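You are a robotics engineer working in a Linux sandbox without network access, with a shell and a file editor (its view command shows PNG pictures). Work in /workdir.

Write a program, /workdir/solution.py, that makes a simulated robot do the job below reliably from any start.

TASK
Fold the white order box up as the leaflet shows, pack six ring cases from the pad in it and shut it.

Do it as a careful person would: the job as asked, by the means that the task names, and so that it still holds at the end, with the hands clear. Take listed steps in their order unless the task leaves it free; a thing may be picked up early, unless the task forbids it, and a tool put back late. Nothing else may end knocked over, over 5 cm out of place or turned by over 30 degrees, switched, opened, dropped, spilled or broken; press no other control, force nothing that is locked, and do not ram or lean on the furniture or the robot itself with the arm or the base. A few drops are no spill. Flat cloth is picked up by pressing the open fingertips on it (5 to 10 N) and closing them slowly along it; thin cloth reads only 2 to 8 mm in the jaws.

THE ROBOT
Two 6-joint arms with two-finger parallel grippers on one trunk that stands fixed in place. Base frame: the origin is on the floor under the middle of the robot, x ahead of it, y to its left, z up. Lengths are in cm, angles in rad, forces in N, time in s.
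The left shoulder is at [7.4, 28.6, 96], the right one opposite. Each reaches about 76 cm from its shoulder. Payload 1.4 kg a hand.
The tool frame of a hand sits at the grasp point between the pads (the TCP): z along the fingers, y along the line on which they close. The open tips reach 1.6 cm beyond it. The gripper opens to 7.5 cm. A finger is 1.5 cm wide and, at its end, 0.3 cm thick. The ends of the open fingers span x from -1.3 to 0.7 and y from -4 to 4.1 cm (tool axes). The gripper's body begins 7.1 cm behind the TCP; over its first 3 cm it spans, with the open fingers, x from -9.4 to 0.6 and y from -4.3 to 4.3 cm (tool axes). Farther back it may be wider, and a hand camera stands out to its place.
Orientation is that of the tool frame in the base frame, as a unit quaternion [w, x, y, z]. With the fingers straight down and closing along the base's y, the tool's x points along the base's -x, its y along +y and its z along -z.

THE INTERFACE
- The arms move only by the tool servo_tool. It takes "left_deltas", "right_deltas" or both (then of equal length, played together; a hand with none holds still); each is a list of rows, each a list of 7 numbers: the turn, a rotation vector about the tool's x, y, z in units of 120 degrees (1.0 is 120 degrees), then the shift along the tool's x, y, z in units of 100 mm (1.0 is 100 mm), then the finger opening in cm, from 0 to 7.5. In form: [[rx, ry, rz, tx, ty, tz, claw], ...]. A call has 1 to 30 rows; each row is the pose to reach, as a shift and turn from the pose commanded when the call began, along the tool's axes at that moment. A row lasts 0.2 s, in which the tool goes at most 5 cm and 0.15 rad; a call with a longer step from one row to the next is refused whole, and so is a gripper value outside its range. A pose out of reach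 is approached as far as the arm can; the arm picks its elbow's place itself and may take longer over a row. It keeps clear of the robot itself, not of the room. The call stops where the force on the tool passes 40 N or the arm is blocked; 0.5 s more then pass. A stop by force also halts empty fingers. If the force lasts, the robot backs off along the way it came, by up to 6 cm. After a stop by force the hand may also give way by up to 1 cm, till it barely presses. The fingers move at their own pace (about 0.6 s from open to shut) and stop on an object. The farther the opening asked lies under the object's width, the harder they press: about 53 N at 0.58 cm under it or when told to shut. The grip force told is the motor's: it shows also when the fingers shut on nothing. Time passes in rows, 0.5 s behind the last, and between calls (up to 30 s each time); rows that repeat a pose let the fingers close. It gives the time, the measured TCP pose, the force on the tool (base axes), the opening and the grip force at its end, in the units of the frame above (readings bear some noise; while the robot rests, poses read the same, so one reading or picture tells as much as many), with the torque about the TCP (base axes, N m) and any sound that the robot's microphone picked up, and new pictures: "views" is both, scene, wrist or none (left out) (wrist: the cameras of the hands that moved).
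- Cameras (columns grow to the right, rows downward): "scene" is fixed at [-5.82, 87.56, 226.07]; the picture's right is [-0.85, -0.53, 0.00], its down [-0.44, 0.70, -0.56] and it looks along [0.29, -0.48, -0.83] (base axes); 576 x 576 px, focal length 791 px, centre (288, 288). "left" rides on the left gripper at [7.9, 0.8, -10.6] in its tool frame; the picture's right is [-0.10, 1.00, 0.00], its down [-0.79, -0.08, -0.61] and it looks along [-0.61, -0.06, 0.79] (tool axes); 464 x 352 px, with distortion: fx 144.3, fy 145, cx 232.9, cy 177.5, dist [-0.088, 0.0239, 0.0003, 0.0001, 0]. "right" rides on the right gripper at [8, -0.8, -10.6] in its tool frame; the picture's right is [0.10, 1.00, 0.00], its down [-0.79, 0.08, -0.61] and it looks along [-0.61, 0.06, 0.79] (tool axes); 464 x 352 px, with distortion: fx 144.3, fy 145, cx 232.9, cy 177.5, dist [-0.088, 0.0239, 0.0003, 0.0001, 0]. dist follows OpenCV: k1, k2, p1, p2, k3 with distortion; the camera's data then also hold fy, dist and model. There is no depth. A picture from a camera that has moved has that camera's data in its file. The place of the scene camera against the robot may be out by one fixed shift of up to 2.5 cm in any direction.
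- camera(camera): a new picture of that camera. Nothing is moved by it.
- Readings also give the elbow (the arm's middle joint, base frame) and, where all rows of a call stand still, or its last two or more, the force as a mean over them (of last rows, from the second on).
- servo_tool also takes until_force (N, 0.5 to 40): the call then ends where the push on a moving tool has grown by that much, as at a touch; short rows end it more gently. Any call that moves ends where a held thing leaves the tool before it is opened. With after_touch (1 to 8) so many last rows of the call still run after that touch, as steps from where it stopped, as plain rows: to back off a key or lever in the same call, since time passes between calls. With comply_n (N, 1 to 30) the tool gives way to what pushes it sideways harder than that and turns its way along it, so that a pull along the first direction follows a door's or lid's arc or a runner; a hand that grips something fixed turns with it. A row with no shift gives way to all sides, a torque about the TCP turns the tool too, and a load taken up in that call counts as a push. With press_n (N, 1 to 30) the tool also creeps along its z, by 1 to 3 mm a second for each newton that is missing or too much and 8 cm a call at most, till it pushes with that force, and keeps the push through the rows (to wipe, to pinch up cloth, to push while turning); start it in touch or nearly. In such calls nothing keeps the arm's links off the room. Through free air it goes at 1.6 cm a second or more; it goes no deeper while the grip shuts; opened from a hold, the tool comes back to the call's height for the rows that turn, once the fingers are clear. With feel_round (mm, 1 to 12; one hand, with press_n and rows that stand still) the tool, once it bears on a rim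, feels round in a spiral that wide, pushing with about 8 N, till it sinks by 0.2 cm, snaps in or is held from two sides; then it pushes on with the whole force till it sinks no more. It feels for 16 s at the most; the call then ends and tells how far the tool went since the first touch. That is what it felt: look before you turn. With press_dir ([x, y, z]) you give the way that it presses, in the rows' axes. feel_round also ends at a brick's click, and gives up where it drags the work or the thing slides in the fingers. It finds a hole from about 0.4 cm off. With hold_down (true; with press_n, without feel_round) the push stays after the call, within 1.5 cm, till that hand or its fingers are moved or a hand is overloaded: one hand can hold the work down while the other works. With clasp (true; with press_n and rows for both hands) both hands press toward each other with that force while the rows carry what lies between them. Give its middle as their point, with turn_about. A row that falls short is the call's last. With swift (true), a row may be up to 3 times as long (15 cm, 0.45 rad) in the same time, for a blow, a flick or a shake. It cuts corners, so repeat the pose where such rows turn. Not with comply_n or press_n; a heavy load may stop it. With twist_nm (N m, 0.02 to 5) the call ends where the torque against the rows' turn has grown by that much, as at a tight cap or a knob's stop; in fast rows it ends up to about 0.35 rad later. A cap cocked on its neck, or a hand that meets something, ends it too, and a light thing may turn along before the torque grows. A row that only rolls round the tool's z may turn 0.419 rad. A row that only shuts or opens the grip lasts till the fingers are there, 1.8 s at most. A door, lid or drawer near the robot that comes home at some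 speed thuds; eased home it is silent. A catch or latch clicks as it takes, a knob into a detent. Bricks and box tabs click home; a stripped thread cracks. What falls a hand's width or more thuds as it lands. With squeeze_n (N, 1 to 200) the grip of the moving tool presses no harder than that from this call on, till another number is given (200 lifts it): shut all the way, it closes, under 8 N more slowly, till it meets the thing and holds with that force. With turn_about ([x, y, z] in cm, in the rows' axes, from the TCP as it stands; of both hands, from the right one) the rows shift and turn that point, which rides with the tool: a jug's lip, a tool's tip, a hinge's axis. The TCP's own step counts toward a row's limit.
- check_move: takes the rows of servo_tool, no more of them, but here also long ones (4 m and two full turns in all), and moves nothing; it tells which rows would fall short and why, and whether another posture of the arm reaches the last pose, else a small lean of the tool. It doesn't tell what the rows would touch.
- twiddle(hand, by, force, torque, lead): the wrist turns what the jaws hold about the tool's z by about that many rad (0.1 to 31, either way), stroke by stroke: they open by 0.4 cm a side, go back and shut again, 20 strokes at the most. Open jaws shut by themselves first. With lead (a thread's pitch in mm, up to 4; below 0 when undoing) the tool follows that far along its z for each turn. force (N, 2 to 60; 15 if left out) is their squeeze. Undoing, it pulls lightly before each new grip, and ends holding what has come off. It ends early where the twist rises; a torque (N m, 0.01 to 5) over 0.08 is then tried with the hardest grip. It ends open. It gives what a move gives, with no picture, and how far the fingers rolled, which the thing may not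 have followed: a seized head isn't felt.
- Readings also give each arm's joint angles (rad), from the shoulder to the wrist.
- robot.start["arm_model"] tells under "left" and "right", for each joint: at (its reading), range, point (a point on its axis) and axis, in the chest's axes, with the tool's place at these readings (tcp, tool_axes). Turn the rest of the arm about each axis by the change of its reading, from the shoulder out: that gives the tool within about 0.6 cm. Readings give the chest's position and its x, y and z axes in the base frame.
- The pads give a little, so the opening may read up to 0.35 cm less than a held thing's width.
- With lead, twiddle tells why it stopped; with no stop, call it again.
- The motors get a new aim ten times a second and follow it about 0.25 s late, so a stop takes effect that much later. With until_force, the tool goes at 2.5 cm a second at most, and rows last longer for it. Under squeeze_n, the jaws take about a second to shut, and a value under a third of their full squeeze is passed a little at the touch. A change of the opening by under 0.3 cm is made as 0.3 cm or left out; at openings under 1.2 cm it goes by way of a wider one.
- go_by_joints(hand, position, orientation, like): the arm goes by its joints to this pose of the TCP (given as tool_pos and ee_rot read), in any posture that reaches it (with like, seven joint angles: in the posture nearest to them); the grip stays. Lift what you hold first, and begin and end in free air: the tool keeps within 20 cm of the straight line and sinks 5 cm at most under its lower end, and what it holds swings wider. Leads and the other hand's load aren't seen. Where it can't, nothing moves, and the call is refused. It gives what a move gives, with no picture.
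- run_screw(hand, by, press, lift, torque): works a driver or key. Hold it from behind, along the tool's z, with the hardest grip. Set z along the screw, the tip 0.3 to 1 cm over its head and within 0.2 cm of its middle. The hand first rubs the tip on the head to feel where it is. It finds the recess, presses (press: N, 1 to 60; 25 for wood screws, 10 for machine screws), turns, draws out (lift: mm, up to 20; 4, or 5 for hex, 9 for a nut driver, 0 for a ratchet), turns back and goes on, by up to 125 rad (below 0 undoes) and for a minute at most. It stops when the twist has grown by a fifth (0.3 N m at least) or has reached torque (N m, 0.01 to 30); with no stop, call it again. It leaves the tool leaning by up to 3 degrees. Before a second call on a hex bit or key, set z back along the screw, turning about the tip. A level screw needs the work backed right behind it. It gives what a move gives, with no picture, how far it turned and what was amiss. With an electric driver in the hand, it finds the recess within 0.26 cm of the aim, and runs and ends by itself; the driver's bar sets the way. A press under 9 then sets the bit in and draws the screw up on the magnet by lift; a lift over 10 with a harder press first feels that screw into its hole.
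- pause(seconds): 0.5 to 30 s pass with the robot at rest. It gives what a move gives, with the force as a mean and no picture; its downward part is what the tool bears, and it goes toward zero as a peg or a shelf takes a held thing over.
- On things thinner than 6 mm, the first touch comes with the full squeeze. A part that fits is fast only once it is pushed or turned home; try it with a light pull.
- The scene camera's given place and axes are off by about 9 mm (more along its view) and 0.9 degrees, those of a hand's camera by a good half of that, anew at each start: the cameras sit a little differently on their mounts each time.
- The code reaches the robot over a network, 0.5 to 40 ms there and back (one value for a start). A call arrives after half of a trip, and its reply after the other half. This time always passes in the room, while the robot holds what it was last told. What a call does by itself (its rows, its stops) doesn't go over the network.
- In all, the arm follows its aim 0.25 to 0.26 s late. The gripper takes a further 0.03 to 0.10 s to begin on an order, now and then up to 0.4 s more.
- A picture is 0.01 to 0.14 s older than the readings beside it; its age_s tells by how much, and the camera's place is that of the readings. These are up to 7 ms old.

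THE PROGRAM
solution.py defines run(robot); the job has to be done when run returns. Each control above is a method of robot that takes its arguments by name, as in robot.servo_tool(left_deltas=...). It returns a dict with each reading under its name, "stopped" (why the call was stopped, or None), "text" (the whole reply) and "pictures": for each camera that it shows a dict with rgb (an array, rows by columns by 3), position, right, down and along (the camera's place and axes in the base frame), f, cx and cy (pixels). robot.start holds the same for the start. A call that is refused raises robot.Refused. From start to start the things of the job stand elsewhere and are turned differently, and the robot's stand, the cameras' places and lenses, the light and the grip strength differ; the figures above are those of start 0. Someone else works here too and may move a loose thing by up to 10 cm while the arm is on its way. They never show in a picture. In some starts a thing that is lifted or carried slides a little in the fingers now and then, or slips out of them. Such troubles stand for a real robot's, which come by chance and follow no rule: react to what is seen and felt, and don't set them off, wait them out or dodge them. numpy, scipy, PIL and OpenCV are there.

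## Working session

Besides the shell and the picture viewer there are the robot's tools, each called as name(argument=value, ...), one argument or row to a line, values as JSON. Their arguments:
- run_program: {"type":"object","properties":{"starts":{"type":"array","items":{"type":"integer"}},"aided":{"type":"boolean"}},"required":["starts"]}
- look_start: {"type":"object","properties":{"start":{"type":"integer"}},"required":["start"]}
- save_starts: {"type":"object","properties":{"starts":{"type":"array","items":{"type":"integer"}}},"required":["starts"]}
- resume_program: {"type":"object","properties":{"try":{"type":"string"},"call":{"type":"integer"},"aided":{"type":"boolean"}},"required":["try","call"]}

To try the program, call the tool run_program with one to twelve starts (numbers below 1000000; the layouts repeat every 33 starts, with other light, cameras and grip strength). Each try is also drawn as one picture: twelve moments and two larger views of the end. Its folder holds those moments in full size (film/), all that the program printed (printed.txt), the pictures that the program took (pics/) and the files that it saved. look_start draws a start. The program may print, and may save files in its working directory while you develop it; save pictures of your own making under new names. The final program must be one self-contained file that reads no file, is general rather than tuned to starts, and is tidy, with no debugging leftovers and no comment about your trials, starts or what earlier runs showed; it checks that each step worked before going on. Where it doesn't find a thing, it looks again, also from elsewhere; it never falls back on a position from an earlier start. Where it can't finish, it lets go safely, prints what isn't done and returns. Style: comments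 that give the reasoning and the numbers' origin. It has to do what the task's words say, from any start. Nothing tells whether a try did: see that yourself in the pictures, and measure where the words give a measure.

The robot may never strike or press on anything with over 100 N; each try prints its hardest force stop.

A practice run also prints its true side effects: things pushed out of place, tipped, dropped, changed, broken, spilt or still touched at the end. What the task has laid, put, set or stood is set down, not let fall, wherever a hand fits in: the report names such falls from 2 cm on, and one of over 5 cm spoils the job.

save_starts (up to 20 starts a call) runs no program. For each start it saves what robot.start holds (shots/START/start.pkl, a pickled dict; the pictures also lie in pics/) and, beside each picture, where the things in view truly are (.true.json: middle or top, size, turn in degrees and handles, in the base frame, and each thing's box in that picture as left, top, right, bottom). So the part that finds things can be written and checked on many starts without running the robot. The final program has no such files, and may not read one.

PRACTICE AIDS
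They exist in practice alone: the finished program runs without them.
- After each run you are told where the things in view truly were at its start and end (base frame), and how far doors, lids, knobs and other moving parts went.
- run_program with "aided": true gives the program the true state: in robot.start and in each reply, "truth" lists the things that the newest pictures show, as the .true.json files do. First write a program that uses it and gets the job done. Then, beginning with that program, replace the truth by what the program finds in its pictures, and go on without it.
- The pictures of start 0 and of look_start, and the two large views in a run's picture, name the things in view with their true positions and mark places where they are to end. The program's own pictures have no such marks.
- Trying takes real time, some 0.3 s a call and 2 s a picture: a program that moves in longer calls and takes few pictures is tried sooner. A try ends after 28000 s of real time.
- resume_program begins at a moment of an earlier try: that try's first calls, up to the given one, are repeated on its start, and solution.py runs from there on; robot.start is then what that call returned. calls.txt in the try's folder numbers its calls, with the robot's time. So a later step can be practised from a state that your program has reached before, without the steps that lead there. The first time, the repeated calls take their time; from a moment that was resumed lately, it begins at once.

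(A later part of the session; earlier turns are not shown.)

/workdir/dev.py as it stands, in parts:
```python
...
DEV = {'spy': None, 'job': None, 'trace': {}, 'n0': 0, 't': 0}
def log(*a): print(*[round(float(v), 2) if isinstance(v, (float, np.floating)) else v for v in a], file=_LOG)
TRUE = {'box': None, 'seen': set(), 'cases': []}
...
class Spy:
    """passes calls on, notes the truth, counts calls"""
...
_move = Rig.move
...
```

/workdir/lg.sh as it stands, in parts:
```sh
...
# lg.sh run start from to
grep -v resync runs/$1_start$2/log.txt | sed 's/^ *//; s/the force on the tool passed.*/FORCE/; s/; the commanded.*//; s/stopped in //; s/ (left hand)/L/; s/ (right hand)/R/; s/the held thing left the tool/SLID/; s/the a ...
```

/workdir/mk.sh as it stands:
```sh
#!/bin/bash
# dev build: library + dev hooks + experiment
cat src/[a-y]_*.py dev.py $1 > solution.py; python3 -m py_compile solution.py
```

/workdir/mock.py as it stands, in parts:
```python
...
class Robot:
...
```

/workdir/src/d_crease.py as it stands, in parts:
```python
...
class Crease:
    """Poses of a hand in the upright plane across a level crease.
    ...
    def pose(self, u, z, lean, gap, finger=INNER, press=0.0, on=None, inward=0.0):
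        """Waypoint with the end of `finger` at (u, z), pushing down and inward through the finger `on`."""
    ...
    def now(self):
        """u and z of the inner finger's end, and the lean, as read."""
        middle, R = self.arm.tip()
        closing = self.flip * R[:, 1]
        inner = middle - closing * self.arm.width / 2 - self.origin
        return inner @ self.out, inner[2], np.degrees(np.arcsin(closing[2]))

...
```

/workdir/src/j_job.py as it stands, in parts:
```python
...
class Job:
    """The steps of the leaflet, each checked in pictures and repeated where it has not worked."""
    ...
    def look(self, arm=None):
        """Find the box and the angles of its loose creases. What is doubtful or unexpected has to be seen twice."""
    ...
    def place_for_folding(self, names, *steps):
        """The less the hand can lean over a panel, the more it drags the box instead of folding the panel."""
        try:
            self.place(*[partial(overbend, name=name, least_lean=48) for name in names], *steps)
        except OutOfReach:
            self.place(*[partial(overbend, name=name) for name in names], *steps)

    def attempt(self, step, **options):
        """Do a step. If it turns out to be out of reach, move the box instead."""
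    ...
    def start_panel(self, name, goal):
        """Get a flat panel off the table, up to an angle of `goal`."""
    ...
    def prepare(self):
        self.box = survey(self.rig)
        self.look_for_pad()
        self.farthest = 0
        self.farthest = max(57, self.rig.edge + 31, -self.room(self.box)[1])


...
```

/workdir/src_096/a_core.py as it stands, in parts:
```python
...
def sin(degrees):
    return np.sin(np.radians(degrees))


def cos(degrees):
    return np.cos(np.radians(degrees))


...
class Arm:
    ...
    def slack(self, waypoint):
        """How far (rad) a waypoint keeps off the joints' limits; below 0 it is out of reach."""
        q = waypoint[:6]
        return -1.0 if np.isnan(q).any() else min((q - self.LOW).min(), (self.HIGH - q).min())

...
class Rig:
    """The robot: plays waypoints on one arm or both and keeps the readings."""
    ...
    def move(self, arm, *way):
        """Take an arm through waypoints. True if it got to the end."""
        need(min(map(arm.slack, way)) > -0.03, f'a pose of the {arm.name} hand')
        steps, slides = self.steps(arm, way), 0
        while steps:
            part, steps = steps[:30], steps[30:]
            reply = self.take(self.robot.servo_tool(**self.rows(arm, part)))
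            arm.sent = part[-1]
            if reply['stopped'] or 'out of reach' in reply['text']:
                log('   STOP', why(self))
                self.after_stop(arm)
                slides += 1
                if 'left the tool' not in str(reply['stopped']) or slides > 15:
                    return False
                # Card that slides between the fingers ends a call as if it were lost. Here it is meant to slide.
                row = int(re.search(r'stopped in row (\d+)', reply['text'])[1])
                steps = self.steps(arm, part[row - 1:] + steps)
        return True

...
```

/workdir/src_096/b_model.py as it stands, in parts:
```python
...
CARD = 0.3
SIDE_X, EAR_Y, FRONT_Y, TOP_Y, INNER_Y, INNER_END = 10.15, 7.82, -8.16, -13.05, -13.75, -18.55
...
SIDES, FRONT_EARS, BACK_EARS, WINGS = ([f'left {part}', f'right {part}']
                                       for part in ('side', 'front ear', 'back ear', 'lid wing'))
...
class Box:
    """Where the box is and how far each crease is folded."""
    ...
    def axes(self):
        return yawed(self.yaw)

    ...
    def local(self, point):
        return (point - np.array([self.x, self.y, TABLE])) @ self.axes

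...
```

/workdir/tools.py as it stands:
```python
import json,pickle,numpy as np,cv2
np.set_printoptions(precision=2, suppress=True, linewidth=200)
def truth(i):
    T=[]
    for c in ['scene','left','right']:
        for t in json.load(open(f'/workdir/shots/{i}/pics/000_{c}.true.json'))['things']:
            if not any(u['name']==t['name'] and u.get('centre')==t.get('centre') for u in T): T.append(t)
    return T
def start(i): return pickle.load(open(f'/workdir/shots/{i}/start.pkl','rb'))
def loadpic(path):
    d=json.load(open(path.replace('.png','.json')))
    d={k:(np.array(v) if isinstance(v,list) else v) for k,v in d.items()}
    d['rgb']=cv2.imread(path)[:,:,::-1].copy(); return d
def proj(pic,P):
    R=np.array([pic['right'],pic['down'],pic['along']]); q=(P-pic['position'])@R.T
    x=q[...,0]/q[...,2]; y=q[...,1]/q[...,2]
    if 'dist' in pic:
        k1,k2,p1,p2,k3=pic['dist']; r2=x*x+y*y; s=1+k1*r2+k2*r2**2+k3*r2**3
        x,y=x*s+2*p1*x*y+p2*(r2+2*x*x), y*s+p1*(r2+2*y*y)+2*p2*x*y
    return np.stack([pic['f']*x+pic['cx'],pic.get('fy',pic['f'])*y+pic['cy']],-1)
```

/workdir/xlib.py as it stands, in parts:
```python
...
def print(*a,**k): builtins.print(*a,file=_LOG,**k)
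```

```bash
cd /workdir && for s in 66 67 69 72 74 76 80 83 87 91 95; do echo "== $s"; grep -v resync runs/096_start$s/log.txt | sed -n '/roll_onto right/,/WINGS DONE/p' | sed 's/^ *//; s/the force on the tool passed.*/FORCE/; s/; the commanded.*//; s/stopped in //; s/ (left hand)/L/; s/ (right hand)/R/; s/the held thing left the tool.*/SLID/' | awk '/^#/ && /overbend|stand|carry|roll/ {printf "\n%s %s: ", $2, $3; next} /STOP/ {printf "%s%s ", $3,$4; next} /pressed/ {$1=""; printf "%s ", $0; next} /see/ {for(i=1;i<=NF;i++) if ($i ~ /^(llw|rlw)/) printf "%s ", $i; printf "@%s,%s,%s ", $5,$6,$7}' | tail -n +2 | grep -v "^roll" | cut -c1-170; echo; done
```

```text
== 66
overbend left:  46 (0, -12, -1) [-6.4 2. 33.6] w 0.3 f 25 true 126 mv [3.9 0.7] llw=71? rlw=14? @44.4,10.8,-15 
carry : llw=71? rlw=16? @43.3,10.9,-8 
overbend left:  52 (-2, -22, -1) [-6.7 1.7 38.5] w 0.3 f 28 true 130 mv [ 4. -0.1] llw=75? rlw=14? @44.1,11.3,-8 
overbend left:  50 (0, -22, -1) [-6.6 1.7 36.6] w 0.2 f 28 true 127 mv [ 4.3 -0.6] llw=75? rlw=15? @44.9,11.4,-7 
overbend left:  44 (2, 0, -1) [-7. 1.9 30.2] w 0.3 f 26 true 122 mv [5.5 0.7] llw=76? rlw=15? @45.9,11.7,-7 
carry : llw=75? rlw=15? @43.4,10.8,-8 
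overbend left:  46 (0, 0, -1) [-6.5 1.8 33.1] w 0.3 f 26 true 124 mv [4.7 0.9] llw=76? rlw=15? @45.0,11.2,-8 
stand right: llw=76 rlw=12 @43.5,10.6,-2 llw=76? rlw=12? @43.6,10.1,-2 llw=76? rlw=12? @43.4,10.4,-2 
stand right: llw=76 rlw=43(40) @41.8,10.6,-0 
overbend right: 16L:SLID  54 (0, 0, 1) [-3.8 -0.3 52.1] w 0.7 f 15 true 167 mv [0.6 0. ] llw=75 rlw=93 @43.0,10.7,-1 

== 67
overbend left:  52 (0, -22, -1) [-8.4 1.3 38.6] w 0.4 f 32 true 134 mv [ 4.8 -0.6] llw=76? rlw=18? @41.0,10.5,-9 
overbend left: 11L:FORCE  46 (0, 0, -1) [-9.6 0.8 31.9] w 1.1 f 5 true 154 mv [6.3 1.1] llw=90? rlw=20? @41.5,11.4,-8 
overbend right: 30L:the  54 (0, 0, 1) [-2.6 1.5 56.7] w 0.8 f 2 true 139 mv [ 0. -0.2] llw=89 rlw=90? @41.4,11.7,-8 

== 69
overbend left:  50 (0, -22, -1) [-4.6 0.5 44.8] w 1.0 f 22 true 147 mv [ 2.5 -0.3] llw=85? rlw=21? @41.1,11.3,-8 
overbend right: 30L:the  54 (0, 0, 1) [-2.3 1.9 57.8] w 0.9 f 2 true 137 mv [ 0.3 -0.3] llw=85 rlw=91 @41.5,11.4,-7 

== 72
carry : llw=27? rlw=19? @36.3,13.6,-15 
overbend left:  50 (2, -22, -1) [-5.8 0.9 45.3] w 1.1 f 9 true 143 mv [2.8 0. ] llw=85? rlw=19? @36.7,13.9,-15 
overbend right: 30L:the  54 (-2, 0, 1) [-2.8 1.7 57.9] w 0.9 f 2 true 134 mv [-0.5 -0.1] llw=84? rlw=97? @37.2,14.0,-13 

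== 74
overbend left: 14L:FORCE  46 (0, 0, -1) [-7.3 0. 36.6] w 1.3 f 8 true 159 mv [ 4.3 -0.2] llw=88 rlw=19? @43.1,10.2,0 
overbend right: 7L:FORCE  54 (0, 0, 1) [-3.8 -0.3 52.2] w 0.7 f 16 true 166 mv [ 1.1 -0. ] llw=87 rlw=100? @43.8,10.2,2 

== 76
carry : llw=26? rlw=11? @39.3,12.1,-16 
overbend left:  50 (0, -22, -1) [-2.5 1.3 49.2] w 0.2 f 8 true 139 mv [1. 0.1] llw=81? rlw=11? @40.6,11.9,-17 
overbend left:  48 (2, -22, -1) [-5. 0.5 42.9] w 0.9 f 14 true 155 mv [2.6 0.3] llw=90? rlw=11? @40.6,12.0,-17 
stand right: llw=90? rlw=7? @39.5,11.2,-12 llw=90? rlw=7? @39.4,11.1,-12 llw=91? rlw=8? @39.4,11.2,-12 
overbend right: 30L:the  54 (0, 0, 1) [-2.5 1.8 57.4] w 0.9 f 2 true 134 mv [-0.2 0.2] llw=90 rlw=92 @39.6,11.2,-11 

== 80
overbend left: 14L:FORCE  50 (0, -12, -1) [-7.2 0.8 39.5] w 1.1 f 3 true 146 mv [4.6 1. ] llw=87? rlw=23? @41.2,15.7,-6 
overbend right: 30L:the  54 (0, 0, 1) [-2.4 1.9 57.3] w 0.9 f 2 true 135 mv [ 0.1 -0.1] llw=84 rlw=90(87) @41.0,15.9,-5 

== 83
overbend left: 9L:FORCE  48 (0, 0, -1) [-12.6 1. 28.1] w 1.2 f 6 true 152 mv [8.6 0.5] 4L:FORCE llw=85? rlw=21? @41.7,9.2,-7 
overbend right:  54 (0, 0, 1) [-4. -0.2 52.4] w 0.8 f 17 true 161 mv [-0.3 -0.2] llw=85 rlw=93 @42.1,9.2,-7 

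== 87
overbend left:  44 (0, 0, -1) [-3.7 0.3 43.7] w 1.1 f 14 true 158 mv [ 0.1 -0.1] llw=90? rlw=20? @40.8,12.7,-6 
overbend right: 30L:the  54 (0, 0, 1) [-2.6 1.8 57.9] w 0.9 f 1 true 135 mv [-0.4 -0.1] llw=90 rlw=93 @41.3,12.8,-5 

== 91
overbend left:  52 (-2, -22, -1) [-7.2 1.5 41.1] w 0.3 f 32 true 134 mv [ 4.6 -0. ] llw=77? rlw=22? @41.4,10.2,-7 
overbend left: 14L:FORCE  46 (0, 0, -1) [-8.1 0.8 35. ] w 1.1 f 8 true 138 mv [6.1 0.5] llw=83? rlw=23? @41.2,10.3,-8 
overbend right: 30L:the  54 (0, 0, 1) [-2.4 1.9 58.1] w 0.9 f 1 true 135 mv [-0.1 -0. ] llw=83 rlw=88 @40.3,10.9,-8 

== 95
overbend left:  50 (2, -22, -1) [-3.5 0.5 48.3] w 1.1 f 11 true 136 mv [ 1.4 -0.2] llw=80? rlw=14? @40.8,15.8,-17 
overbend left:  48 (2, -22, -1) [-3.2 0.6 46.8] w 0.9 f 12 true 149 mv [0.8 0. ] llw=88? rlw=14? @41.0,15.9,-17 
stand right: llw=88 rlw=41 @42.4,15.9,-16 
overbend right: 16L:SLID 30L:the  54 (-2, 0, 1) [-2.4 1.7 57. ] w 0.8 f 2 true 144 mv [ 0.3 -0.4] llw=89 rlw=91 @43.0,15.7,-14 
```

```bash
cd /workdir && cat > t81.py <<'EOF'
import sys, numpy as np, io, pickle
from mock import S, Robot
from math import *
def state(run, call):
    best=None
    with open('/workdir/runs/%s/states.pkl'%run,'rb') as f:
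        while True:
            try: n,st=pickle.load(f)
            except EOFError: break
            if n<=call: best=st
    return best
run,call,along,slant,flip,most,name=sys.argv[1],int(sys.argv[2]),*map(float,sys.argv[3:7]),sys.argv[7]
st=state(run,call); R=Robot(int(run.split('start')[1])%33); S._LOG=io.StringIO(); rig=S.Rig(R)
for a,v in zip(rig.arms,st['arms']): a.offsets,a.shift,a.mount=v[:3]
box=S.Box(*st['box']); print(box.x,box.y,box.yaw,np.degrees(rig.left.offsets).round(1))
c=S.Crease(rig.left,box,name,flip,along,slant); h=c.width-1.2; r=h; CARD=.3
def at(angle,force,gap): return c.pose(r*S.cos(angle),CARD/2+r*S.sin(angle),most,gap,S.OUTER,force,inward=force/10)
aj=CARD+.2+(c.width-r)*S.sin(72-most)
way=[c.pose(-h*S.sin(most),h*S.cos(most),most,0),c.pose(-h*S.sin(most),h*S.cos(most),most,0,press=most/15),at(90+most,7,0),at(90+most,9,0),at(90+most,10,aj),at(125+most/2,11,aj),at(165,13,aj)]
for w in way:
    c.arm.q=w[:6]; c.arm.width=w[6]
    print(w.round(2),'slack %.2f'%c.arm.slack(w),np.round(c.now(),1))
EOF
grep -n "overbend left lid" runs/096_start66/log.txt | head -3;  grep -n "overbend left lid" runs/096_start87/log.txt
```

```text
122:#709/1002s overbend left lid wing
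129:#744/1061s overbend left lid wing
132:#762/1093s overbend left lid wing
63:#419/607s overbend left lid wing
```

```bash
cd /workdir && export OMP_NUM_THREADS=1; python3 t81.py 096_start66 709 -2 -22 -1 52 "left lid wing"; python3 t81.py 096_start87 419 0 0 -1 44 "left lid wing"; ls runs/096_start66/film runs/096_start91/film; grep -n "overbend left lid" runs/096_start91/log.txt runs/096_start83/log.txt runs/096_start67/log.txt; ls runs/096_start83/film runs/096_start67/film
```

```text
43.39688505918122 10.735178228479938 -15.338017881597935 [-0.5  0.8 -0.6  5.6 -0.2 -2.7]
[ 0.18  1.3   1.    1.62  2.04 -1.59  0.  ] slack -0.08 [-2.3  1.8 52. ]
[ 0.18  1.31  1.    1.56  2.01 -1.6   0.  ] slack -0.02 [-2.6  0.2 49.8]
[ 0.18  1.32  1.    1.49  1.99 -1.62  0.  ] slack 0.04 [-3.4 -1.4 46.7]
[ 0.18  1.33  1.01  1.46  1.98 -1.62  0.  ] slack 0.08 [-3.7 -2.3 45.2]
[ 0.18  1.36  0.97  1.45  1.97 -1.63  0.91] slack 0.09 [-4.5 -3.5 44.3]
[ nan  nan  nan  nan  nan  nan 0.91] slack -1.00 [nan nan nan]
[ nan  nan  nan  nan  nan  nan 0.91] slack -1.00 [nan nan nan]
40.81412254247074 12.589955416462017 -4.957457006141287 [-0.1 -0.   0.8 -1.1  2.4 -3. ]
[-0.02  1.07  1.29  1.55  1.6  -1.59  0.  ] slack -0.02 [-2.   2.1 44. ]
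[-0.02  1.08  1.29  1.5   1.59 -1.6   0.  ] slack 0.03 [-2.7  0.9 41.8]
[-0.02  1.09  1.29  1.42  1.58 -1.62  0.  ] slack 0.12 [-4.2 -0.8 37.6]
[-0.02  1.1   1.29  1.38  1.57 -1.62  0.  ] slack 0.15 [-4.8 -1.6 35.7]
[-0.01  1.13  1.26  1.37  1.56 -1.62  1.06] slack 0.17 [-6.  -2.7 34.6]
[-0.01  1.16  1.22  1.35  1.56 -1.63  1.06] slack 0.18 [-6.8 -3.6 33.7]
[-0.01  1.2   1.19  1.31  1.55 -1.63  1.06] slack 0.22 [-7.8 -5.3 31.8]
runs/096_start66/film:
00_0s.png
01_40s.png
02_92s.png
03_145s.png
04_235s.png
05_364s.png
06_505s.png
07_663s.png
08_824s.png
09_1020s.png
10_1264s.png
11_1506s.png

runs/096_start91/film:
00_0s.png
01_38s.png
02_83s.png
03_121s.png
04_195s.png
05_308s.png
06_486s.png
07_637s.png
08_788s.png
09_923s.png
10_1155s.png
11_1411s.png
runs/096_start91/log.txt:84:#528/743s overbend left lid wing
runs/096_start91/log.txt:87:#546/777s overbend left lid wing
runs/096_start83/log.txt:109:#631/954s overbend left lid wing
runs/096_start67/log.txt:79:#507/772s overbend left lid wing
runs/096_start67/log.txt:82:#525/806s overbend left lid wing
runs/096_start67/film:
00_0s.png
01_41s.png
02_87s.png
03_147s.png
04_238s.png
05_374s.png
06_519s.png
07_679s.png
08_839s.png
09_1035s.png
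10_1277s.png
11_1508s.png

runs/096_start83/film:
00_0s.png
01_42s.png
02_78s.png
03_130s.png
04_206s.png
05_322s.png
06_455s.png
07_638s.png
08_786s.png
09_966s.png
10_1132s.png
11_1329s.png
```

```bash
cd /workdir && python3 -c "
from PIL import Image
a=[Image.open(p).crop((150,40,480,380)).resize((660,680),Image.LANCZOS) for p in ('runs/096_start66/film/09_1020s.png','runs/096_start83/film/09_966s.png')]
im=Image.new('RGB',(1320,680)); im.paste(a[0],(0,0)); im.paste(a[1],(660,0)); im.save('tmp/a.png')"; sed -n '712,722p' runs/096_start66/calls.txt | cut -c1-100;  sed -n '634,642p' runs/096_start83/calls.txt | cut -c1-100
```

```text
712 1011.6 s servo_tool
713 1014.2 s servo_tool
714 1018.3 s servo_tool
715 1020.4 s servo_tool
716 1023.0 s servo_tool
717 1023.3 s check_move
718 1023.3 s check_move
719 1027.1 s servo_tool
720 1028.1 s pause
721 1029.1 s pause
722 1029.1 s camera
634 963.6 s servo_tool
635 965.7 s servo_tool
636 967.9 s servo_tool
637 969.1 s servo_tool
638 972.4 s servo_tool
639 973.1 s go_by_joints
640 973.9 s servo_tool
641 974.6 s go_by_joints
642 975.0 s check_move
```

View /workdir/tmp/a.png

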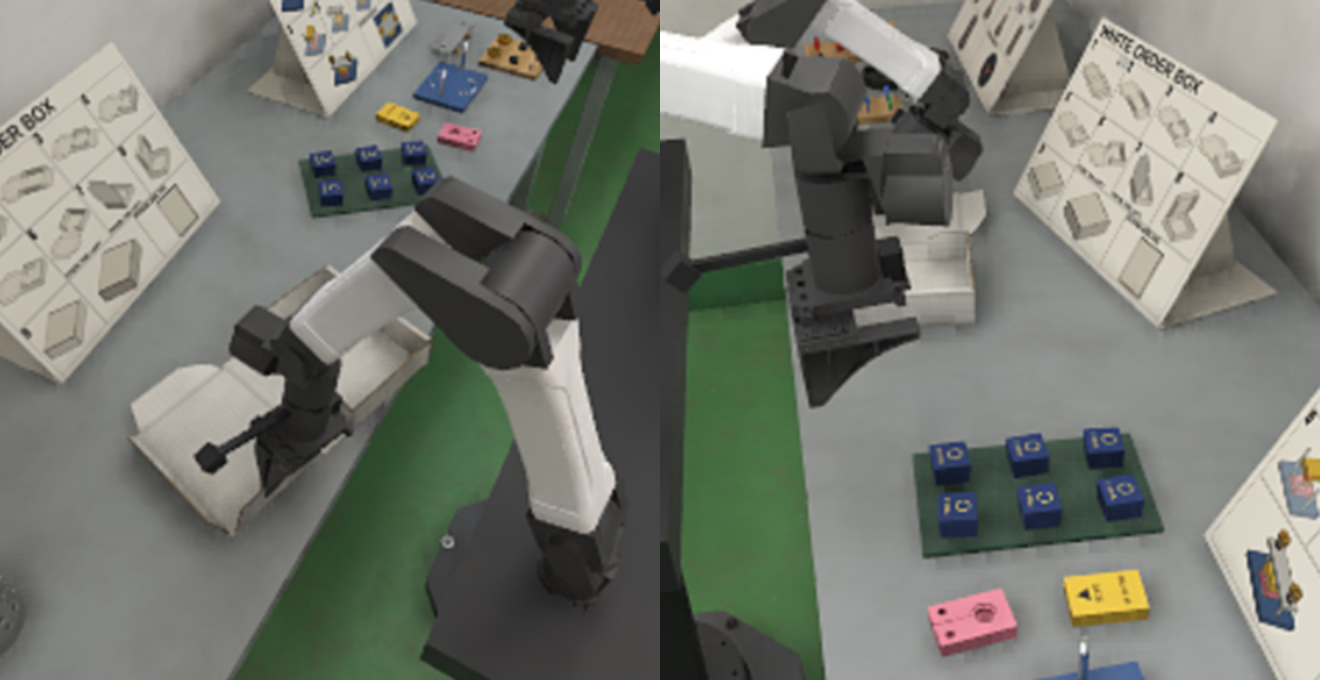

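```bash
cd /workdir && for s in 66 67 69 72 74 76 80 83 87 91 95; do echo -n "== $s"; grep -v resync runs/096_start$s/log.txt | sed -n '1,/fold_ear/p' | sed 's/^ *//; s/the force on the tool passed.*/FORCE/; s/; the commanded.*//; s/stopped in //; s/ (left hand)/L/; s/ (right hand)/R/; s/the held thing left the tool.*/SLID/; s/the arm was blocked.*/BLOCKED/' | awk '/^#/ && /overbend/ {printf "\n%s: ", $3; on=1; next} /^#/ && /lift|carry|stand/ {on=0} on && /STOP/ {printf "%s%s ", $3,$4; next} /pressed/ {$1=""; printf "%s ", $0; next} on && /see/ {for(i=1;i<=NF;i++) if ($i ~ /^(ls|rs)=/) printf "%s ", $i; printf "@%s,%s,%s ", $5,$6,$7; on=0}' | cut -c1-140; echo; done
```

```text
== 66
left: 16L:SLID  46 (-5, 0, -1) [-7.9 2.4 30.5] w 0.4 f 28 true 125 mv [5.9 0.9] ls=68 rs=2 @44.1,13.7,-32 
left:  44 (0, 0, -1) [-7.3 2.4 30.1] w 0.2 f 25 true 121 mv [5.9 0.4] ls=68 rs=2? @45.7,13.1,-32 
left: 8L:FORCE 14L:FORCE  54 (0, 22, -1) [-11.1 1.4 37.8] w 0.9 f 3 true 127 mv [ 9.6 -4.3] ls=77 rs=2 @46.8,14.6,15 
left: 8L:FORCE 6L:FORCE  54 (-5, 22, -1) [-9.7 2.6 40.4] w 0.2 f 3 true 130 mv [ 8.4 -2.5] 5L:FORCE ls=76(79) rs=2? @51.6,14.0,13 
left:  50 (-5, -22, 1) [-6.6 2.4 38.6] w 0.2 f 21 true 130 mv [ 4.9 -1.4] ls=79 rs=2 @52.2,14.0,12 
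right: 7L:FORCE 30L:BLOCKED  54 (5, 0, -1) [-3.2 2.3 57.2] w 1.0 f 3 true 127 mv [-1.6 0.3] ls=79 rs=82(84) @43.7,13.9,0 
right:  54 (5, 0, 1) [-3.5 0.3 53.9] w 1.1 f 13 true 146 mv [-0.3 0.8] ls=79 rs=84 @43.9,14.0,-0 

== 67
right: 16L:SLID 30L:BLOCKED  54 (0, 0, 1) [-1.8 2.5 59.4] w 1.0 f 3 true 128 mv [ 0.6 -0.2] ls=2 rs=81? @42.0,22.3,-1 
right:  54 (0, 0, 1) [-3.7 0.3 53.8] w 1.1 f 14 true 147 mv [ 0.1 -0.1] ls=1 rs=82? @42.3,22.4,-2 
right: 30L:BLOCKED  54 (0, 0, 1) [-2.4 2.2 59. ] w 1.1 f 3 true 128 mv [-0.5 -0.1] ls=2 rs=84? @42.1,22.3,-2 
left: 5L:FORCE  54 (5, -22, 1) [-11.8 1.6 35.4] w 1.6 f 3 true 135 mv [ 8. -1.3] ls=72(75) rs=79? @43.5,22.3,-2 
left:  52 (5, -22, 1) [-11.5 0.7 34.5] w 1.3 f 21 true 146 mv [ 7.8 -0.8] ls=86 rs=80? @43.8,22.4,-3 

== 69
left: 16L:SLID 15L:FORCE  48 (0, -12, 1) [-7.4 1.4 37.8] w 1.3 f 2 true 133 mv [ 5.3 -1.3] ls=77 rs=2? @42.5,14.3,-6 
left:  50 (0, -22, 1) [-8.6 0.7 38.1] w 1.2 f 23 true 144 mv [ 6.5 -0.7] ls=83 rs=2? @43.0,14.0,-6 
right: 30L:BLOCKED  54 (0, 0, -1) [-2.3 2.6 58.9] w 1.0 f 2 true 129 mv [-0.1 -0.5] ls=82 rs=85? @41.4,13.7,-0 

== 72
left:  48 (0, -12, 1) [-3.6 0.8 49.9] w 1.2 f 15 true 142 mv [ 0.7 -0.2] ls=85 rs=2 @40.8,26.5,9 
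right: 30L:BLOCKED  54 (0, 0, -1) [-2.8 1.8 58.6] w 1.1 f 1 true 129 mv [-1.2 0.1] ls=76(82) rs=87 @40.7,26.2,9 

== 74
right: 16L:SLID 30L:BLOCKED  54 (5, 0, -1) [-1.8 2.8 59. ] w 1.0 f 3 true 126 mv [ 0.7 -0.3] ls=0 rs=84? @41.7,12.9,0 
right: 30L:BLOCKED  54 (5, 0, -1) [-2.5 2.5 58.8] w 1.0 f 3 true 128 mv [-0.2 0.1] ls=-0 rs=87? @41.5,12.6,-0 
left: 10L:FORCE  52 (-5, -12, 1) [-13.7 1.2 30. ] w 1.3 f 2 true 134 mv [11.3 -3.2] 9L:FORCE ls=78 rs=86 @42.6,11.3,-1 
left:  54 (-5, -22, 1) [-10.2 0.8 38.6] w 1.1 f 22 true 145 mv [ 7.8 -0.8] ls=84 rs=86 @43.4,11.3,-0 

== 76
left: 16L:SLID  50 (5, 22, -1) [-5.4 0.4 46.6] w 0.9 f 21 true 144 mv [ 3.2 -0.7] ls=84 rs=19 @43.4,25.8,25 
left:  54 (5, 22, -1) [-6.9 0.5 48. ] w 1.1 f 24 true 146 mv [ 4. -1.9] 4L:SLID ls=86 rs=21? @44.2,25.8,24 
right:  54 (0, 0, 1) [-3.8 0.2 54.4] w 1.2 f 14 true 145 mv [-0.5 0.3] ls=86 rs=84? @44.2,25.7,24 
right:  54 (0, 0, 1) [-3.6 0.7 54.7] w 1.1 f 15 true 147 mv [0.4 0. ] ls=86 rs=86? @44.3,25.7,24 

== 80
left: 16L:SLID 2L:FORCE  52 (0, 0, 1) [-4.9 2.7 44.2] w 0.2 f 8 true 134 mv [ 2.9 -1. ] 3L:FORCE ls=74 rs=20 @41.2,28.9,10 
left: 2L:FORCE  54 (0, -12, 1) [-5.5 2.6 45. ] w 0.2 f 5 true 135 mv [ 3.6 -0.9] 3L:FORCE ls=79 rs=20 @41.8,28.6,10 
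left:  54 (5, -22, 1) [-4.6 0.9 49.9] w 1.1 f 17 true 145 mv [ 1.9 -0.6] ls=85 rs=20 @42.1,28.5,10 
right:  54 (0, 0, 1) [-3.4 0.6 54.7] w 1.0 f 14 true 146 mv [0.3 0. ] ls=80(84) rs=88? @42.8,28.6,11 

== 83
right:  54 (5, -22, -1) [-8.1 1.1 43.6] w 1.2 f 25 true 140 mv [-5.5 -1. ] ls=5? rs=88(81) @44.8,14.9,127 
left: 30L:BLOCKED  54 (-5, 0, 1) [-2.2 2.3 58.4] w 1.1 f 2 true 129 mv [0.4 0.3] handout ls=74 rs=80 @45.9,13.7,128 
left: 30L:BLOCKED  54 (-5, 0, 1) [-2.5 2.1 57.8] w 1.1 f 2 true 129 mv [0.9 0.4] handout ls=73 rs=79 @46.5,13.1,130 
left: 30L:BLOCKED  54 (-5, 0, 1) [-2.2 2.2 58.5] w 1.0 f 3 true 130 mv [0.4 0.4] handout ls=72(75) rs=79 @47.5,12.3,131 
left: 30L:BLOCKED  54 (-5, -12, 1) [-2.4 2.2 58.5] w 1.0 f 3 true 130 mv [0.5 0.5] handout ls=73 rs=79 @48.5,11.4,132 
left:  54 (0, 0, -1) [-3.4 0.5 53.6] w 1.1 f 15 true 147 mv [-0.1 0.2] ls=88 rs=81 @44.7,14.2,73 

== 87
right: 30L:BLOCKED  54 (5, 0, -1) [-1.9 2.5 59.2] w 1.0 f 2 true 128 mv [ 0.1 -0.2] ls=0 rs=85? @41.9,13.7,-0 
left:  50 (0, -22, 1) [-3.8 1. 49.1] w 1.2 f 14 true 144 mv [ 0.5 -0.1] ls=86 rs=80 @42.5,13.6,-1 

== 91
left: 16L:SLID 8L:FORCE  54 (-5, -12, 1) [-5.2 1.8 47.4] w 0.5 f 20 true 144 mv [ 2.6 -0.6] ls=83(79) rs=3 @39.9,14.6,1 
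left: 14L:FORCE  54 (-5, -12, 1) [-5.3 1. 48.7] w 2.4 f 2 true 137 mv [ 1.7 -1. ] ls=85 rs=2 @40.5,14.0,2 
right:  54 (0, 0, 1) [-3.6 0.4 54.3] w 1.1 f 14 true 146 mv [-0.5 0.2] ls=82 rs=85 @39.9,13.9,1 

== 95
left: 16L:SLID  52 (5, -22, 1) [-4.5 1. 49.1] w 1.1 f 15 true 144 mv [ 1.4 -0.6] ls=84 rs=3 @45.1,28.3,18 
left:  52 (0, -22, 1) [-3.9 0.9 48.8] w 1.2 f 19 true 146 mv [ 0.8 -0.5] ls=88 rs=3 @45.4,28.2,18 
right: 7L:FORCE 30L:BLOCKED  54 (0, 0, -1) [-2.2 2.3 58.7] w 1.1 f 2 true 130 mv [-0.5 -0. ] ls=86 rs=84 @45.4,28.0,17 
right: 30L:BLOCKED  54 (0, 0, -1) [-2.4 2.3 58.2] w 1.1 f 2 true 130 mv [-0.6 0.1] ls=86 rs=86 @45.2,27.8,17 
```

```bash
cd /workdir && cat > exp44.py <<'EOF'


def traced(self, arm, *way):
    if isinstance(self, Rehearsal) or sys._getframe(1).f_code.co_name not in ('overbend', 'lean_over'): return _move(self, arm, *way)
    box = DEV['job'].box
    for i in range(0, min(len(way), 18), 2 if len(way) == 8 else 3):
        ok = _move(self, arm, *way[i:i + (2 if len(way) == 8 else 3)]); T = TRUE['box']
        def uzl(q):
            tip, R = arm.tip(q); X, Y, z = box.local(tip); return '%.1f %.1f %.0f' % (X + SIDE_X, z, np.degrees(np.arctan2(-R[:, 2] @ box.axes[:, 0], -R[2, 2])))
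        log('   cmd', uzl(arm.sent), '| is', uzl(arm.q), '| dq', np.degrees(arm.q - arm.sent[:6]).round(1)[1:5], 'q3 %.2f' % arm.q[3], 'F', arm.force.round(), 'w %.1f' % arm.width, 'ls %.0f' % T.angles['left side'], 'mv', box.local(T.at(0, 0))[:2].round(1), 'tilt %.0f' % TRUE.get('tilt', 0))
        extra = [l for l in self.reply['text'].split('\n') if not any(w in l for w in ('left_', 'right_', 'chest', 't: '))]
        if extra: log('      TEXT', ' | '.join(extra)[:200])
        if not ok: return False
    return True
Rig.move = traced


def run(robot):
    job = Job(Rig(Spy(robot)))
    job.prepare()
    log('offsets', np.degrees(job.left.offsets).round(1))
    job.place_for_folding(SIDES)
    job.start_panel('left side', 15)
    job.place_for_folding(['left side'])
    job.attempt(overbend, name='left side')
    job.look()
EOF
./mk.sh exp44.py
```

```text
(no output)
```

run_program(
  starts=[67,74],
  aided=true,
)

```text
start 67: the program ran to its end; ended at 217 s after 182 calls; force stops 2, the hardest at 42 N; side effects: none; picture: runs/097_start67/film.png
truly, at the start (base frame, cm): white order box middle [43.7, 18.3, 75.1], turned -11.0 degrees; ring case middle [41.9, -8.9, 76.9], turned -24.0 degrees; white order box inside top [43.7, 18.5, 75.3], turned -11.0 degrees; ring case middle [30.9, -12.7, 76.9], turned -23.0 degrees; ring case middle [26.9, -20.2, 76.9], turned -25.0 degrees; ring case middle [34.0, -23.9, 76.9], turned -32.0 degrees; ring case middle [37.9, -16.4, 76.9], turned -27.0 degrees; ring case middle [34.8, -5.2, 76.9], turned -31.0 degrees; pad middle [34.4, -14.6, 75.3], turned -28.0 degrees; white order box left front ear middle [29.3, 10.2, 75.1], turned to -0.0 degrees (shut 90.0, open 0.0); white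 order box left side middle [31.3, 20.7, 75.1], turned to 0.0 degrees (shut 90.0, open 0.0); white order box front wall middle [41.7, 7.9, 75.1], turned to -0.0 degrees (shut 90.0, open 0.0); white order box wall top middle [41.2, 5.1, 75.1], turned to 0.0 degrees (shut 90.0, open 0.0); white order box inner wall middle [40.6, 2.5, 75.1], turned to 0.0 degrees (shut 90.0, open 0.0); pink mould half middle [32.5, -35.0, 75.8], turned -84.0 degrees; white order box left back ear middle [33.4, 31.1, 75.1], turned to 0.0 degrees (shut 90.0, open 0.0)
truly, at the end (base frame, cm): white order box middle [43.3, 21.8, 75.2], turned 0.0 degrees; ring case middle [41.9, -8.9, 76.9], turned -24.0 degrees; white order box inside top [43.3, 22.0, 75.3], turned 0.0 degrees; ring case middle [30.9, -12.7, 76.9], turned -23.0 degrees; ring case middle [26.9, -20.2, 76.9], turned -25.0 degrees; ring case middle [34.0, -23.9, 76.9], turned -32.0 degrees; ring case middle [37.9, -16.4, 76.9], turned -27.0 degrees; ring case middle [34.8, -5.2, 76.9], turned -31.0 degrees; white order box front wall middle [43.3, 11.2, 75.2], turned to 0.5 degrees (shut 90.0, open 0.0); white order box wall top middle [43.3, 8.4, 75.2], turned to 0.2 degrees (shut 90.0, open 0.0); white order box left front ear middle [32.4, 11.1, 77.5], turned to -0.9 degrees (shut 90.0, open 0.0); white order box inner wall middle [43.3, 5.7, 75.2], turned to 0.2 degrees (shut 90.0, open 0.0); white order box right front ear middle [55.1, 11.1, 77.0], turned to 1.2 degrees (shut 90.0, open 0.0); white order box left side middle [32.5, 21.8, 77.5], turned to 73.0 degrees (shut 90.0, open 0.0); pink mould half middle [32.5, -35.0, 75.8], turned -84.0 degrees; white order box right side middle [55.2, 21.8, 77.0], turned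 to 47.7 degrees (shut 90.0, open 0.0)
truly, parts that move: white order box left front ear turns from 90 (shut) to 0 (open) degrees: -0 at the start, -2.4 to 0.1 on the way, -0.9 at the end; white order box left side turns from 90 (shut) to 0 (open) degrees: 0 at the start, 0 to 137.7 on the way, 73 at the end; white order box front wall turns from 90 (shut) to 0 (open) degrees: -0 at the start, -0 to 1 on the way, 0.5 at the end; white order box wall top turns from 90 (shut) to 0 (open) degrees: 0 at the start, -0.1 to 0.3 on the way, 0.2 at the end; white order box inner wall turns from 90 (shut) to 0 (open) degrees: 0 at the start, 0 to 0.2 on the way, 0.2 at the end; white order box left back ear turns from 90 (shut) to 0 (open) degrees: 0 at the start, -2.3 to 0.7 on the way, -0.9 at the end; white order box left lid wing turns from 90 (shut) to 0 (open) degrees: 0 at the start, 0 to 0.6 on the way, 0.6 at the end; white order box lid turns from 90 (shut) to 0 (open) degrees: -0 at the start, -0.6 to -0 on the way, -0.3 at the end

start 74: the program ran to its end; ended at 219 s after 182 calls; force stops 1, the hardest at 40 N; side effects: none; picture: runs/097_start74/film.png
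truly, at the start (base frame, cm): white order box middle [38.3, 5.5, 75.1], turned -14.0 degrees; ring case middle [41.7, -37.8, 76.9], turned 42.0 degrees; white order box inside top [38.3, 5.6, 75.3], turned -14.0 degrees; ring case middle [37.2, -19.6, 76.9], turned 43.0 degrees; ring case middle [42.5, -26.2, 76.9], turned 40.0 degrees; ring case middle [47.9, -32.8, 76.9], turned 35.0 degrees; ring case middle [31.0, -24.6, 76.9], turned 36.0 degrees; ring case middle [36.3, -31.2, 76.9], turned 44.0 degrees; white order box left front ear middle [23.4, -1.9, 75.1], turned to -0.0 degrees (shut 90.0, open 0.0); white order box front wall middle [35.7, -4.8, 75.1], turned to -0.0 degrees (shut 90.0, open 0.0); white order box left side middle [26.0, 8.5, 75.1], turned to 0.0 degrees (shut 90.0, open 0.0); white order box wall top middle [35.0, -7.6, 75.1], turned to 0.0 degrees (shut 90.0, open 0.0); white order box inner wall middle [34.4, -10.2, 75.1], turned to 0.0 degrees (shut 90.0, open 0.0); pad middle [39.4, -28.7, 75.3], turned 39.0 degrees; white order box left back ear middle [28.6, 18.8, 75.1], turned to 0.0 degrees (shut 90.0, open 0.0); white order box back wall middle [40.9, 15.8, 75.1], turned to -0.0 degrees (shut 90.0, open 0.0)
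truly, at the end (base frame, cm): white order box middle [42.8, 13.6, 75.1], turned 0.0 degrees; ring case middle [41.7, -37.8, 76.9], turned 42.0 degrees; white order box inside top [42.8, 13.8, 75.3], turned 0.0 degrees; ring case middle [37.2, -19.6, 76.9], turned 43.0 degrees; ring case middle [42.5, -26.2, 76.9], turned 40.0 degrees; ring case middle [47.9, -32.8, 76.9], turned 35.0 degrees; ring case middle [31.0, -24.6, 76.9], turned 36.0 degrees; ring case middle [36.3, -31.2, 76.9], turned 44.0 degrees; white order box left side middle [32.0, 13.7, 77.5], turned to 75.1 degrees (shut 90.0, open 0.0); white order box left front ear middle [31.9, 3.0, 77.5], turned to -1.3 degrees (shut 90.0, open 0.0); white order box left back ear middle [32.0, 24.3, 77.5], turned to -1.1 degrees (shut 90.0, open 0.0); white order box front wall middle [42.7, 3.0, 75.2], turned to 0.5 degrees (shut 90.0, open 0.0); white order box wall top middle [42.7, 0.2, 75.2], turned to 0.2 degrees (shut 90.0, open 0.0); white order box inner wall middle [42.7, -2.5, 75.2], turned to 0.0 degrees (shut 90.0, open 0.0); pink mould half middle [32.5, -50.0, 75.8], turned -84.0 degrees; pad middle [39.4, -28.7, 75.3], turned 39.0 degrees
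truly, parts that move: white order box left front ear turns from 90 (shut) to 0 (open) degrees: -0 at the start, -4.5 to 0.3 on the way, -1.3 at the end; white order box front wall turns from 90 (shut) to 0 (open) degrees: -0 at the start, -0.5 to 1.1 on the way, 0.5 at the end; white order box left side turns from 90 (shut) to 0 (open) degrees: 0 at the start, 0 to 138.5 on the way, 75.1 at the end; white order box wall top turns from 90 (shut) to 0 (open) degrees: 0 at the start, 0 to 0.2 on the way, 0.2 at the end; white order box inner wall turns from 90 (shut) to 0 (open) degrees: 0 at the start, -0.1 to 0 on the way, 0 at the end; white order box left back ear turns from 90 (shut) to 0 (open) degrees: 0 at the start, -5.9 to 1.1 on the way, -1.1 at the end; white order box back wall turns from 90 (shut) to 0 (open) degrees: -0 at the start, -0.9 to 2 on the way, -0 at the end; white order box left lid wing turns from 90 (shut) to 0 (open) degrees: 0 at the start, 0 to 0.6 on the way, 0.6 at the end
```

```bash
cd /workdir; for s in 67 74; do grep offsets runs/097_start$s/log.txt; sed -n '/overbend left/,$p' runs/097_start$s/log.txt | grep -v resync | cut -c1-170 | head -26; done
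```

```text
offsets [ 0.2 -0.1  0.8  2.2  1.7  0.4]
#162/188s overbend left side
   cmd 0.4 3.3 7 | is 0.6 3.5 6 | dq [-0.9  0.5 -0.8  0.1] q3 0.61 F [-4. -0.  0.] w 0.3 ls 93 mv [ 0.6 -0.1] tilt 1
      TEXT left joints allow a turn about the tool's z of: [3.84, -0.349]
   cmd 1.4 2.9 21 | is 1.4 3.1 20 | dq [-1.1  0.8 -0.6 -0.2] q3 0.92 F [-2.  1.  1.] w 0.3 ls 108 mv [ 0.7 -0.1] tilt 0
      TEXT left joints allow a turn about the tool's z of: [3.84, -0.349]
   cmd 2.4 2.0 34 | is 2.1 2.8 35 | dq [-1.1  0.5  1.  -0.4] q3 1.24 F [-3.  0.  2.] w 0.3 ls 123 mv [ 0.7 -0.1] tilt 0
      TEXT left joints allow a turn about the tool's z of: [3.665, -0.349]
   cmd 3.3 0.6 47 | is 4.9 2.1 42 | dq [-3.7  0.8 -2.1 -2.1] q3 1.48 F [-12.   1.  17.] w 0.4 ls 138 mv [ 2.8 -0.3] tilt 0
      TEXT left joints allow a turn about the tool's z of: [0.175, -0.349]
   STOP stopped in row 3 (left hand): the force on the tool passed its limit at 42 N (the readings are from after the stop); the commanded pose is now the measured one
   cmd 10.4 2.7 33 | is 10.4 2.7 33 | dq [0. 0. 0. 0.] q3 1.47 F [-8. -2.  9.] w 0.3 ls 123 mv [ 8.8 -1.6] tilt 0
      TEXT left joints allow a turn about the tool's z of: [0.349, -0.524] | stops so far: 1, the hardest at 42 N | stopped in row 3 (left hand): the force on the tool pa
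    pressed 50 (0, -12, 1) [-10.5   2.7  31.9] w 0.3 f 12 true 123 mv [ 8.8 -1.6]
   STOP stopped in row 4 (left hand): the force on the tool passed its limit at 40 N (the readings are from after the stop); the commanded pose is now the measured one
   cmd 12.6 1.2 30 | is 12.6 1.2 30 | dq [0. 0. 0. 0.] q3 1.46 F [-8. -0.  5.] w 1.1 ls 130 mv [11.2 -1.6] tilt 0
      TEXT left joints allow a turn about the tool's z of: [0.349, -0.524] | stops so far: 2, the hardest at 42 N | stopped in row 4 (left hand): the force on the tool pa
  #182/217s see 0.74/442 at 43.7 22.0 0 err 0.4 0.2 0.1 ls=73 rs=51(48) wt=1 iw=2
offsets [-0.3  0.2  1.   2.   0.   1.3]
#160/189s overbend left side
   cmd 0.4 3.3 8 | is 0.7 3.5 7 | dq [-0.8  0.4 -0.9 -0.2] q3 0.52 F [-2. -1.  1.] w 0.3 ls 92 mv [1.1 0. ] tilt 1
      TEXT left joints allow a turn about the tool's z of: [3.84, -0.349]
   cmd 1.4 2.7 23 | is 1.7 3.0 22 | dq [-0.6  0.1 -0.5 -0.5] q3 0.86 F [-2.  0.  2.] w 0.3 ls 108 mv [ 1.2 -0.1] tilt 0
      TEXT left joints allow a turn about the tool's z of: [3.84, -0.349]
   cmd 2.4 1.8 37 | is 2.5 2.6 37 | dq [-1.   0.   1.1 -0.9] q3 1.20 F [-4. -0.  5.] w 0.3 ls 125 mv [ 1.2 -0.1] tilt 0
      TEXT left joints allow a turn about the tool's z of: [3.665, -0.349]
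   cmd 3.2 0.3 51 | is 4.6 2.0 47 | dq [-3.5  0.5 -0.9 -1.7] q3 1.48 F [-12.   2.  20.] w 0.2 ls 138 mv [ 2.7 -0.3] tilt 0
      TEXT left joints allow a turn about the tool's z of: [0.524, -0.349]
   STOP stopped in row 3 (left hand): the force on the tool passed its limit at 40 N (the readings are from after the stop); the commanded pose is now the measured one
   cmd 8.1 2.5 41 | is 8.1 2.5 41 | dq [0. 0. 0. 0.] q3 1.48 F [-6.  0.  6.] w 0.2 ls 131 mv [ 6.5 -1. ] tilt 2
      TEXT left joints allow a turn about the tool's z of: [0.524, -0.349] | stops so far: 1, the hardest at 40 N | stopped in row 3 (left hand): the force on the tool pa
    pressed 54 (-5, -22, 1) [-8.2  2.4 41. ] w 0.2 f 8 true 131 mv [ 6.5 -1. ]
   cmd 2.9 1.1 44 | is 2.5 2.3 47 | dq [-0.1  0.1  2.7 -2.5] q3 1.39 F [ 4. -0.  5.] w 0.2 ls 136 mv [ 0.7 -0.3] tilt 0
      TEXT left joints allow a turn about the tool's z of: [3.665, -0.349] | stops so far: 1, the hardest at 40 N
   cmd 1.9 2.3 30 | is 1.7 2.7 32 | dq [ 0.7 -0.4  1.6 -2. ] q3 1.06 F [ 4. -0.  3.] w 0.2 ls 121 mv [ 0.5 -0.2] tilt 0
      TEXT left joints allow a turn about the tool's z of: [3.84, -0.349] | stops so far: 1, the hardest at 40 N
   cmd 0.9 3.1 15 | is 0.8 3.1 16 | dq [ 0.9 -0.4  0.5 -1.5] q3 0.72 F [ 2. -1.  2.] w 0.2 ls 106 mv [ 0.4 -0.2] tilt 0
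      TEXT left joints allow a turn about the tool's z of: [3.84, -0.349] | stops so far: 1, the hardest at 40 N
   cmd -0.0 3.4 -0 | is -0.1 3.3 1 | dq [ 0.9 -0.6  0.8 -0.6] q3 0.37 F [1. 0. 2.] w 0.2 ls 90 mv [ 0.2 -0.1] tilt 1
      TEXT left joints allow a turn about the tool's z of: [3.84, -0.349] | stops so far: 1, the hardest at 40 N
  #182/219s see 0.65/452 at 43.2 13.6 0 err 0.4 -0.0 0.1 ls=73 rs=63? wt=1 iw=2
```

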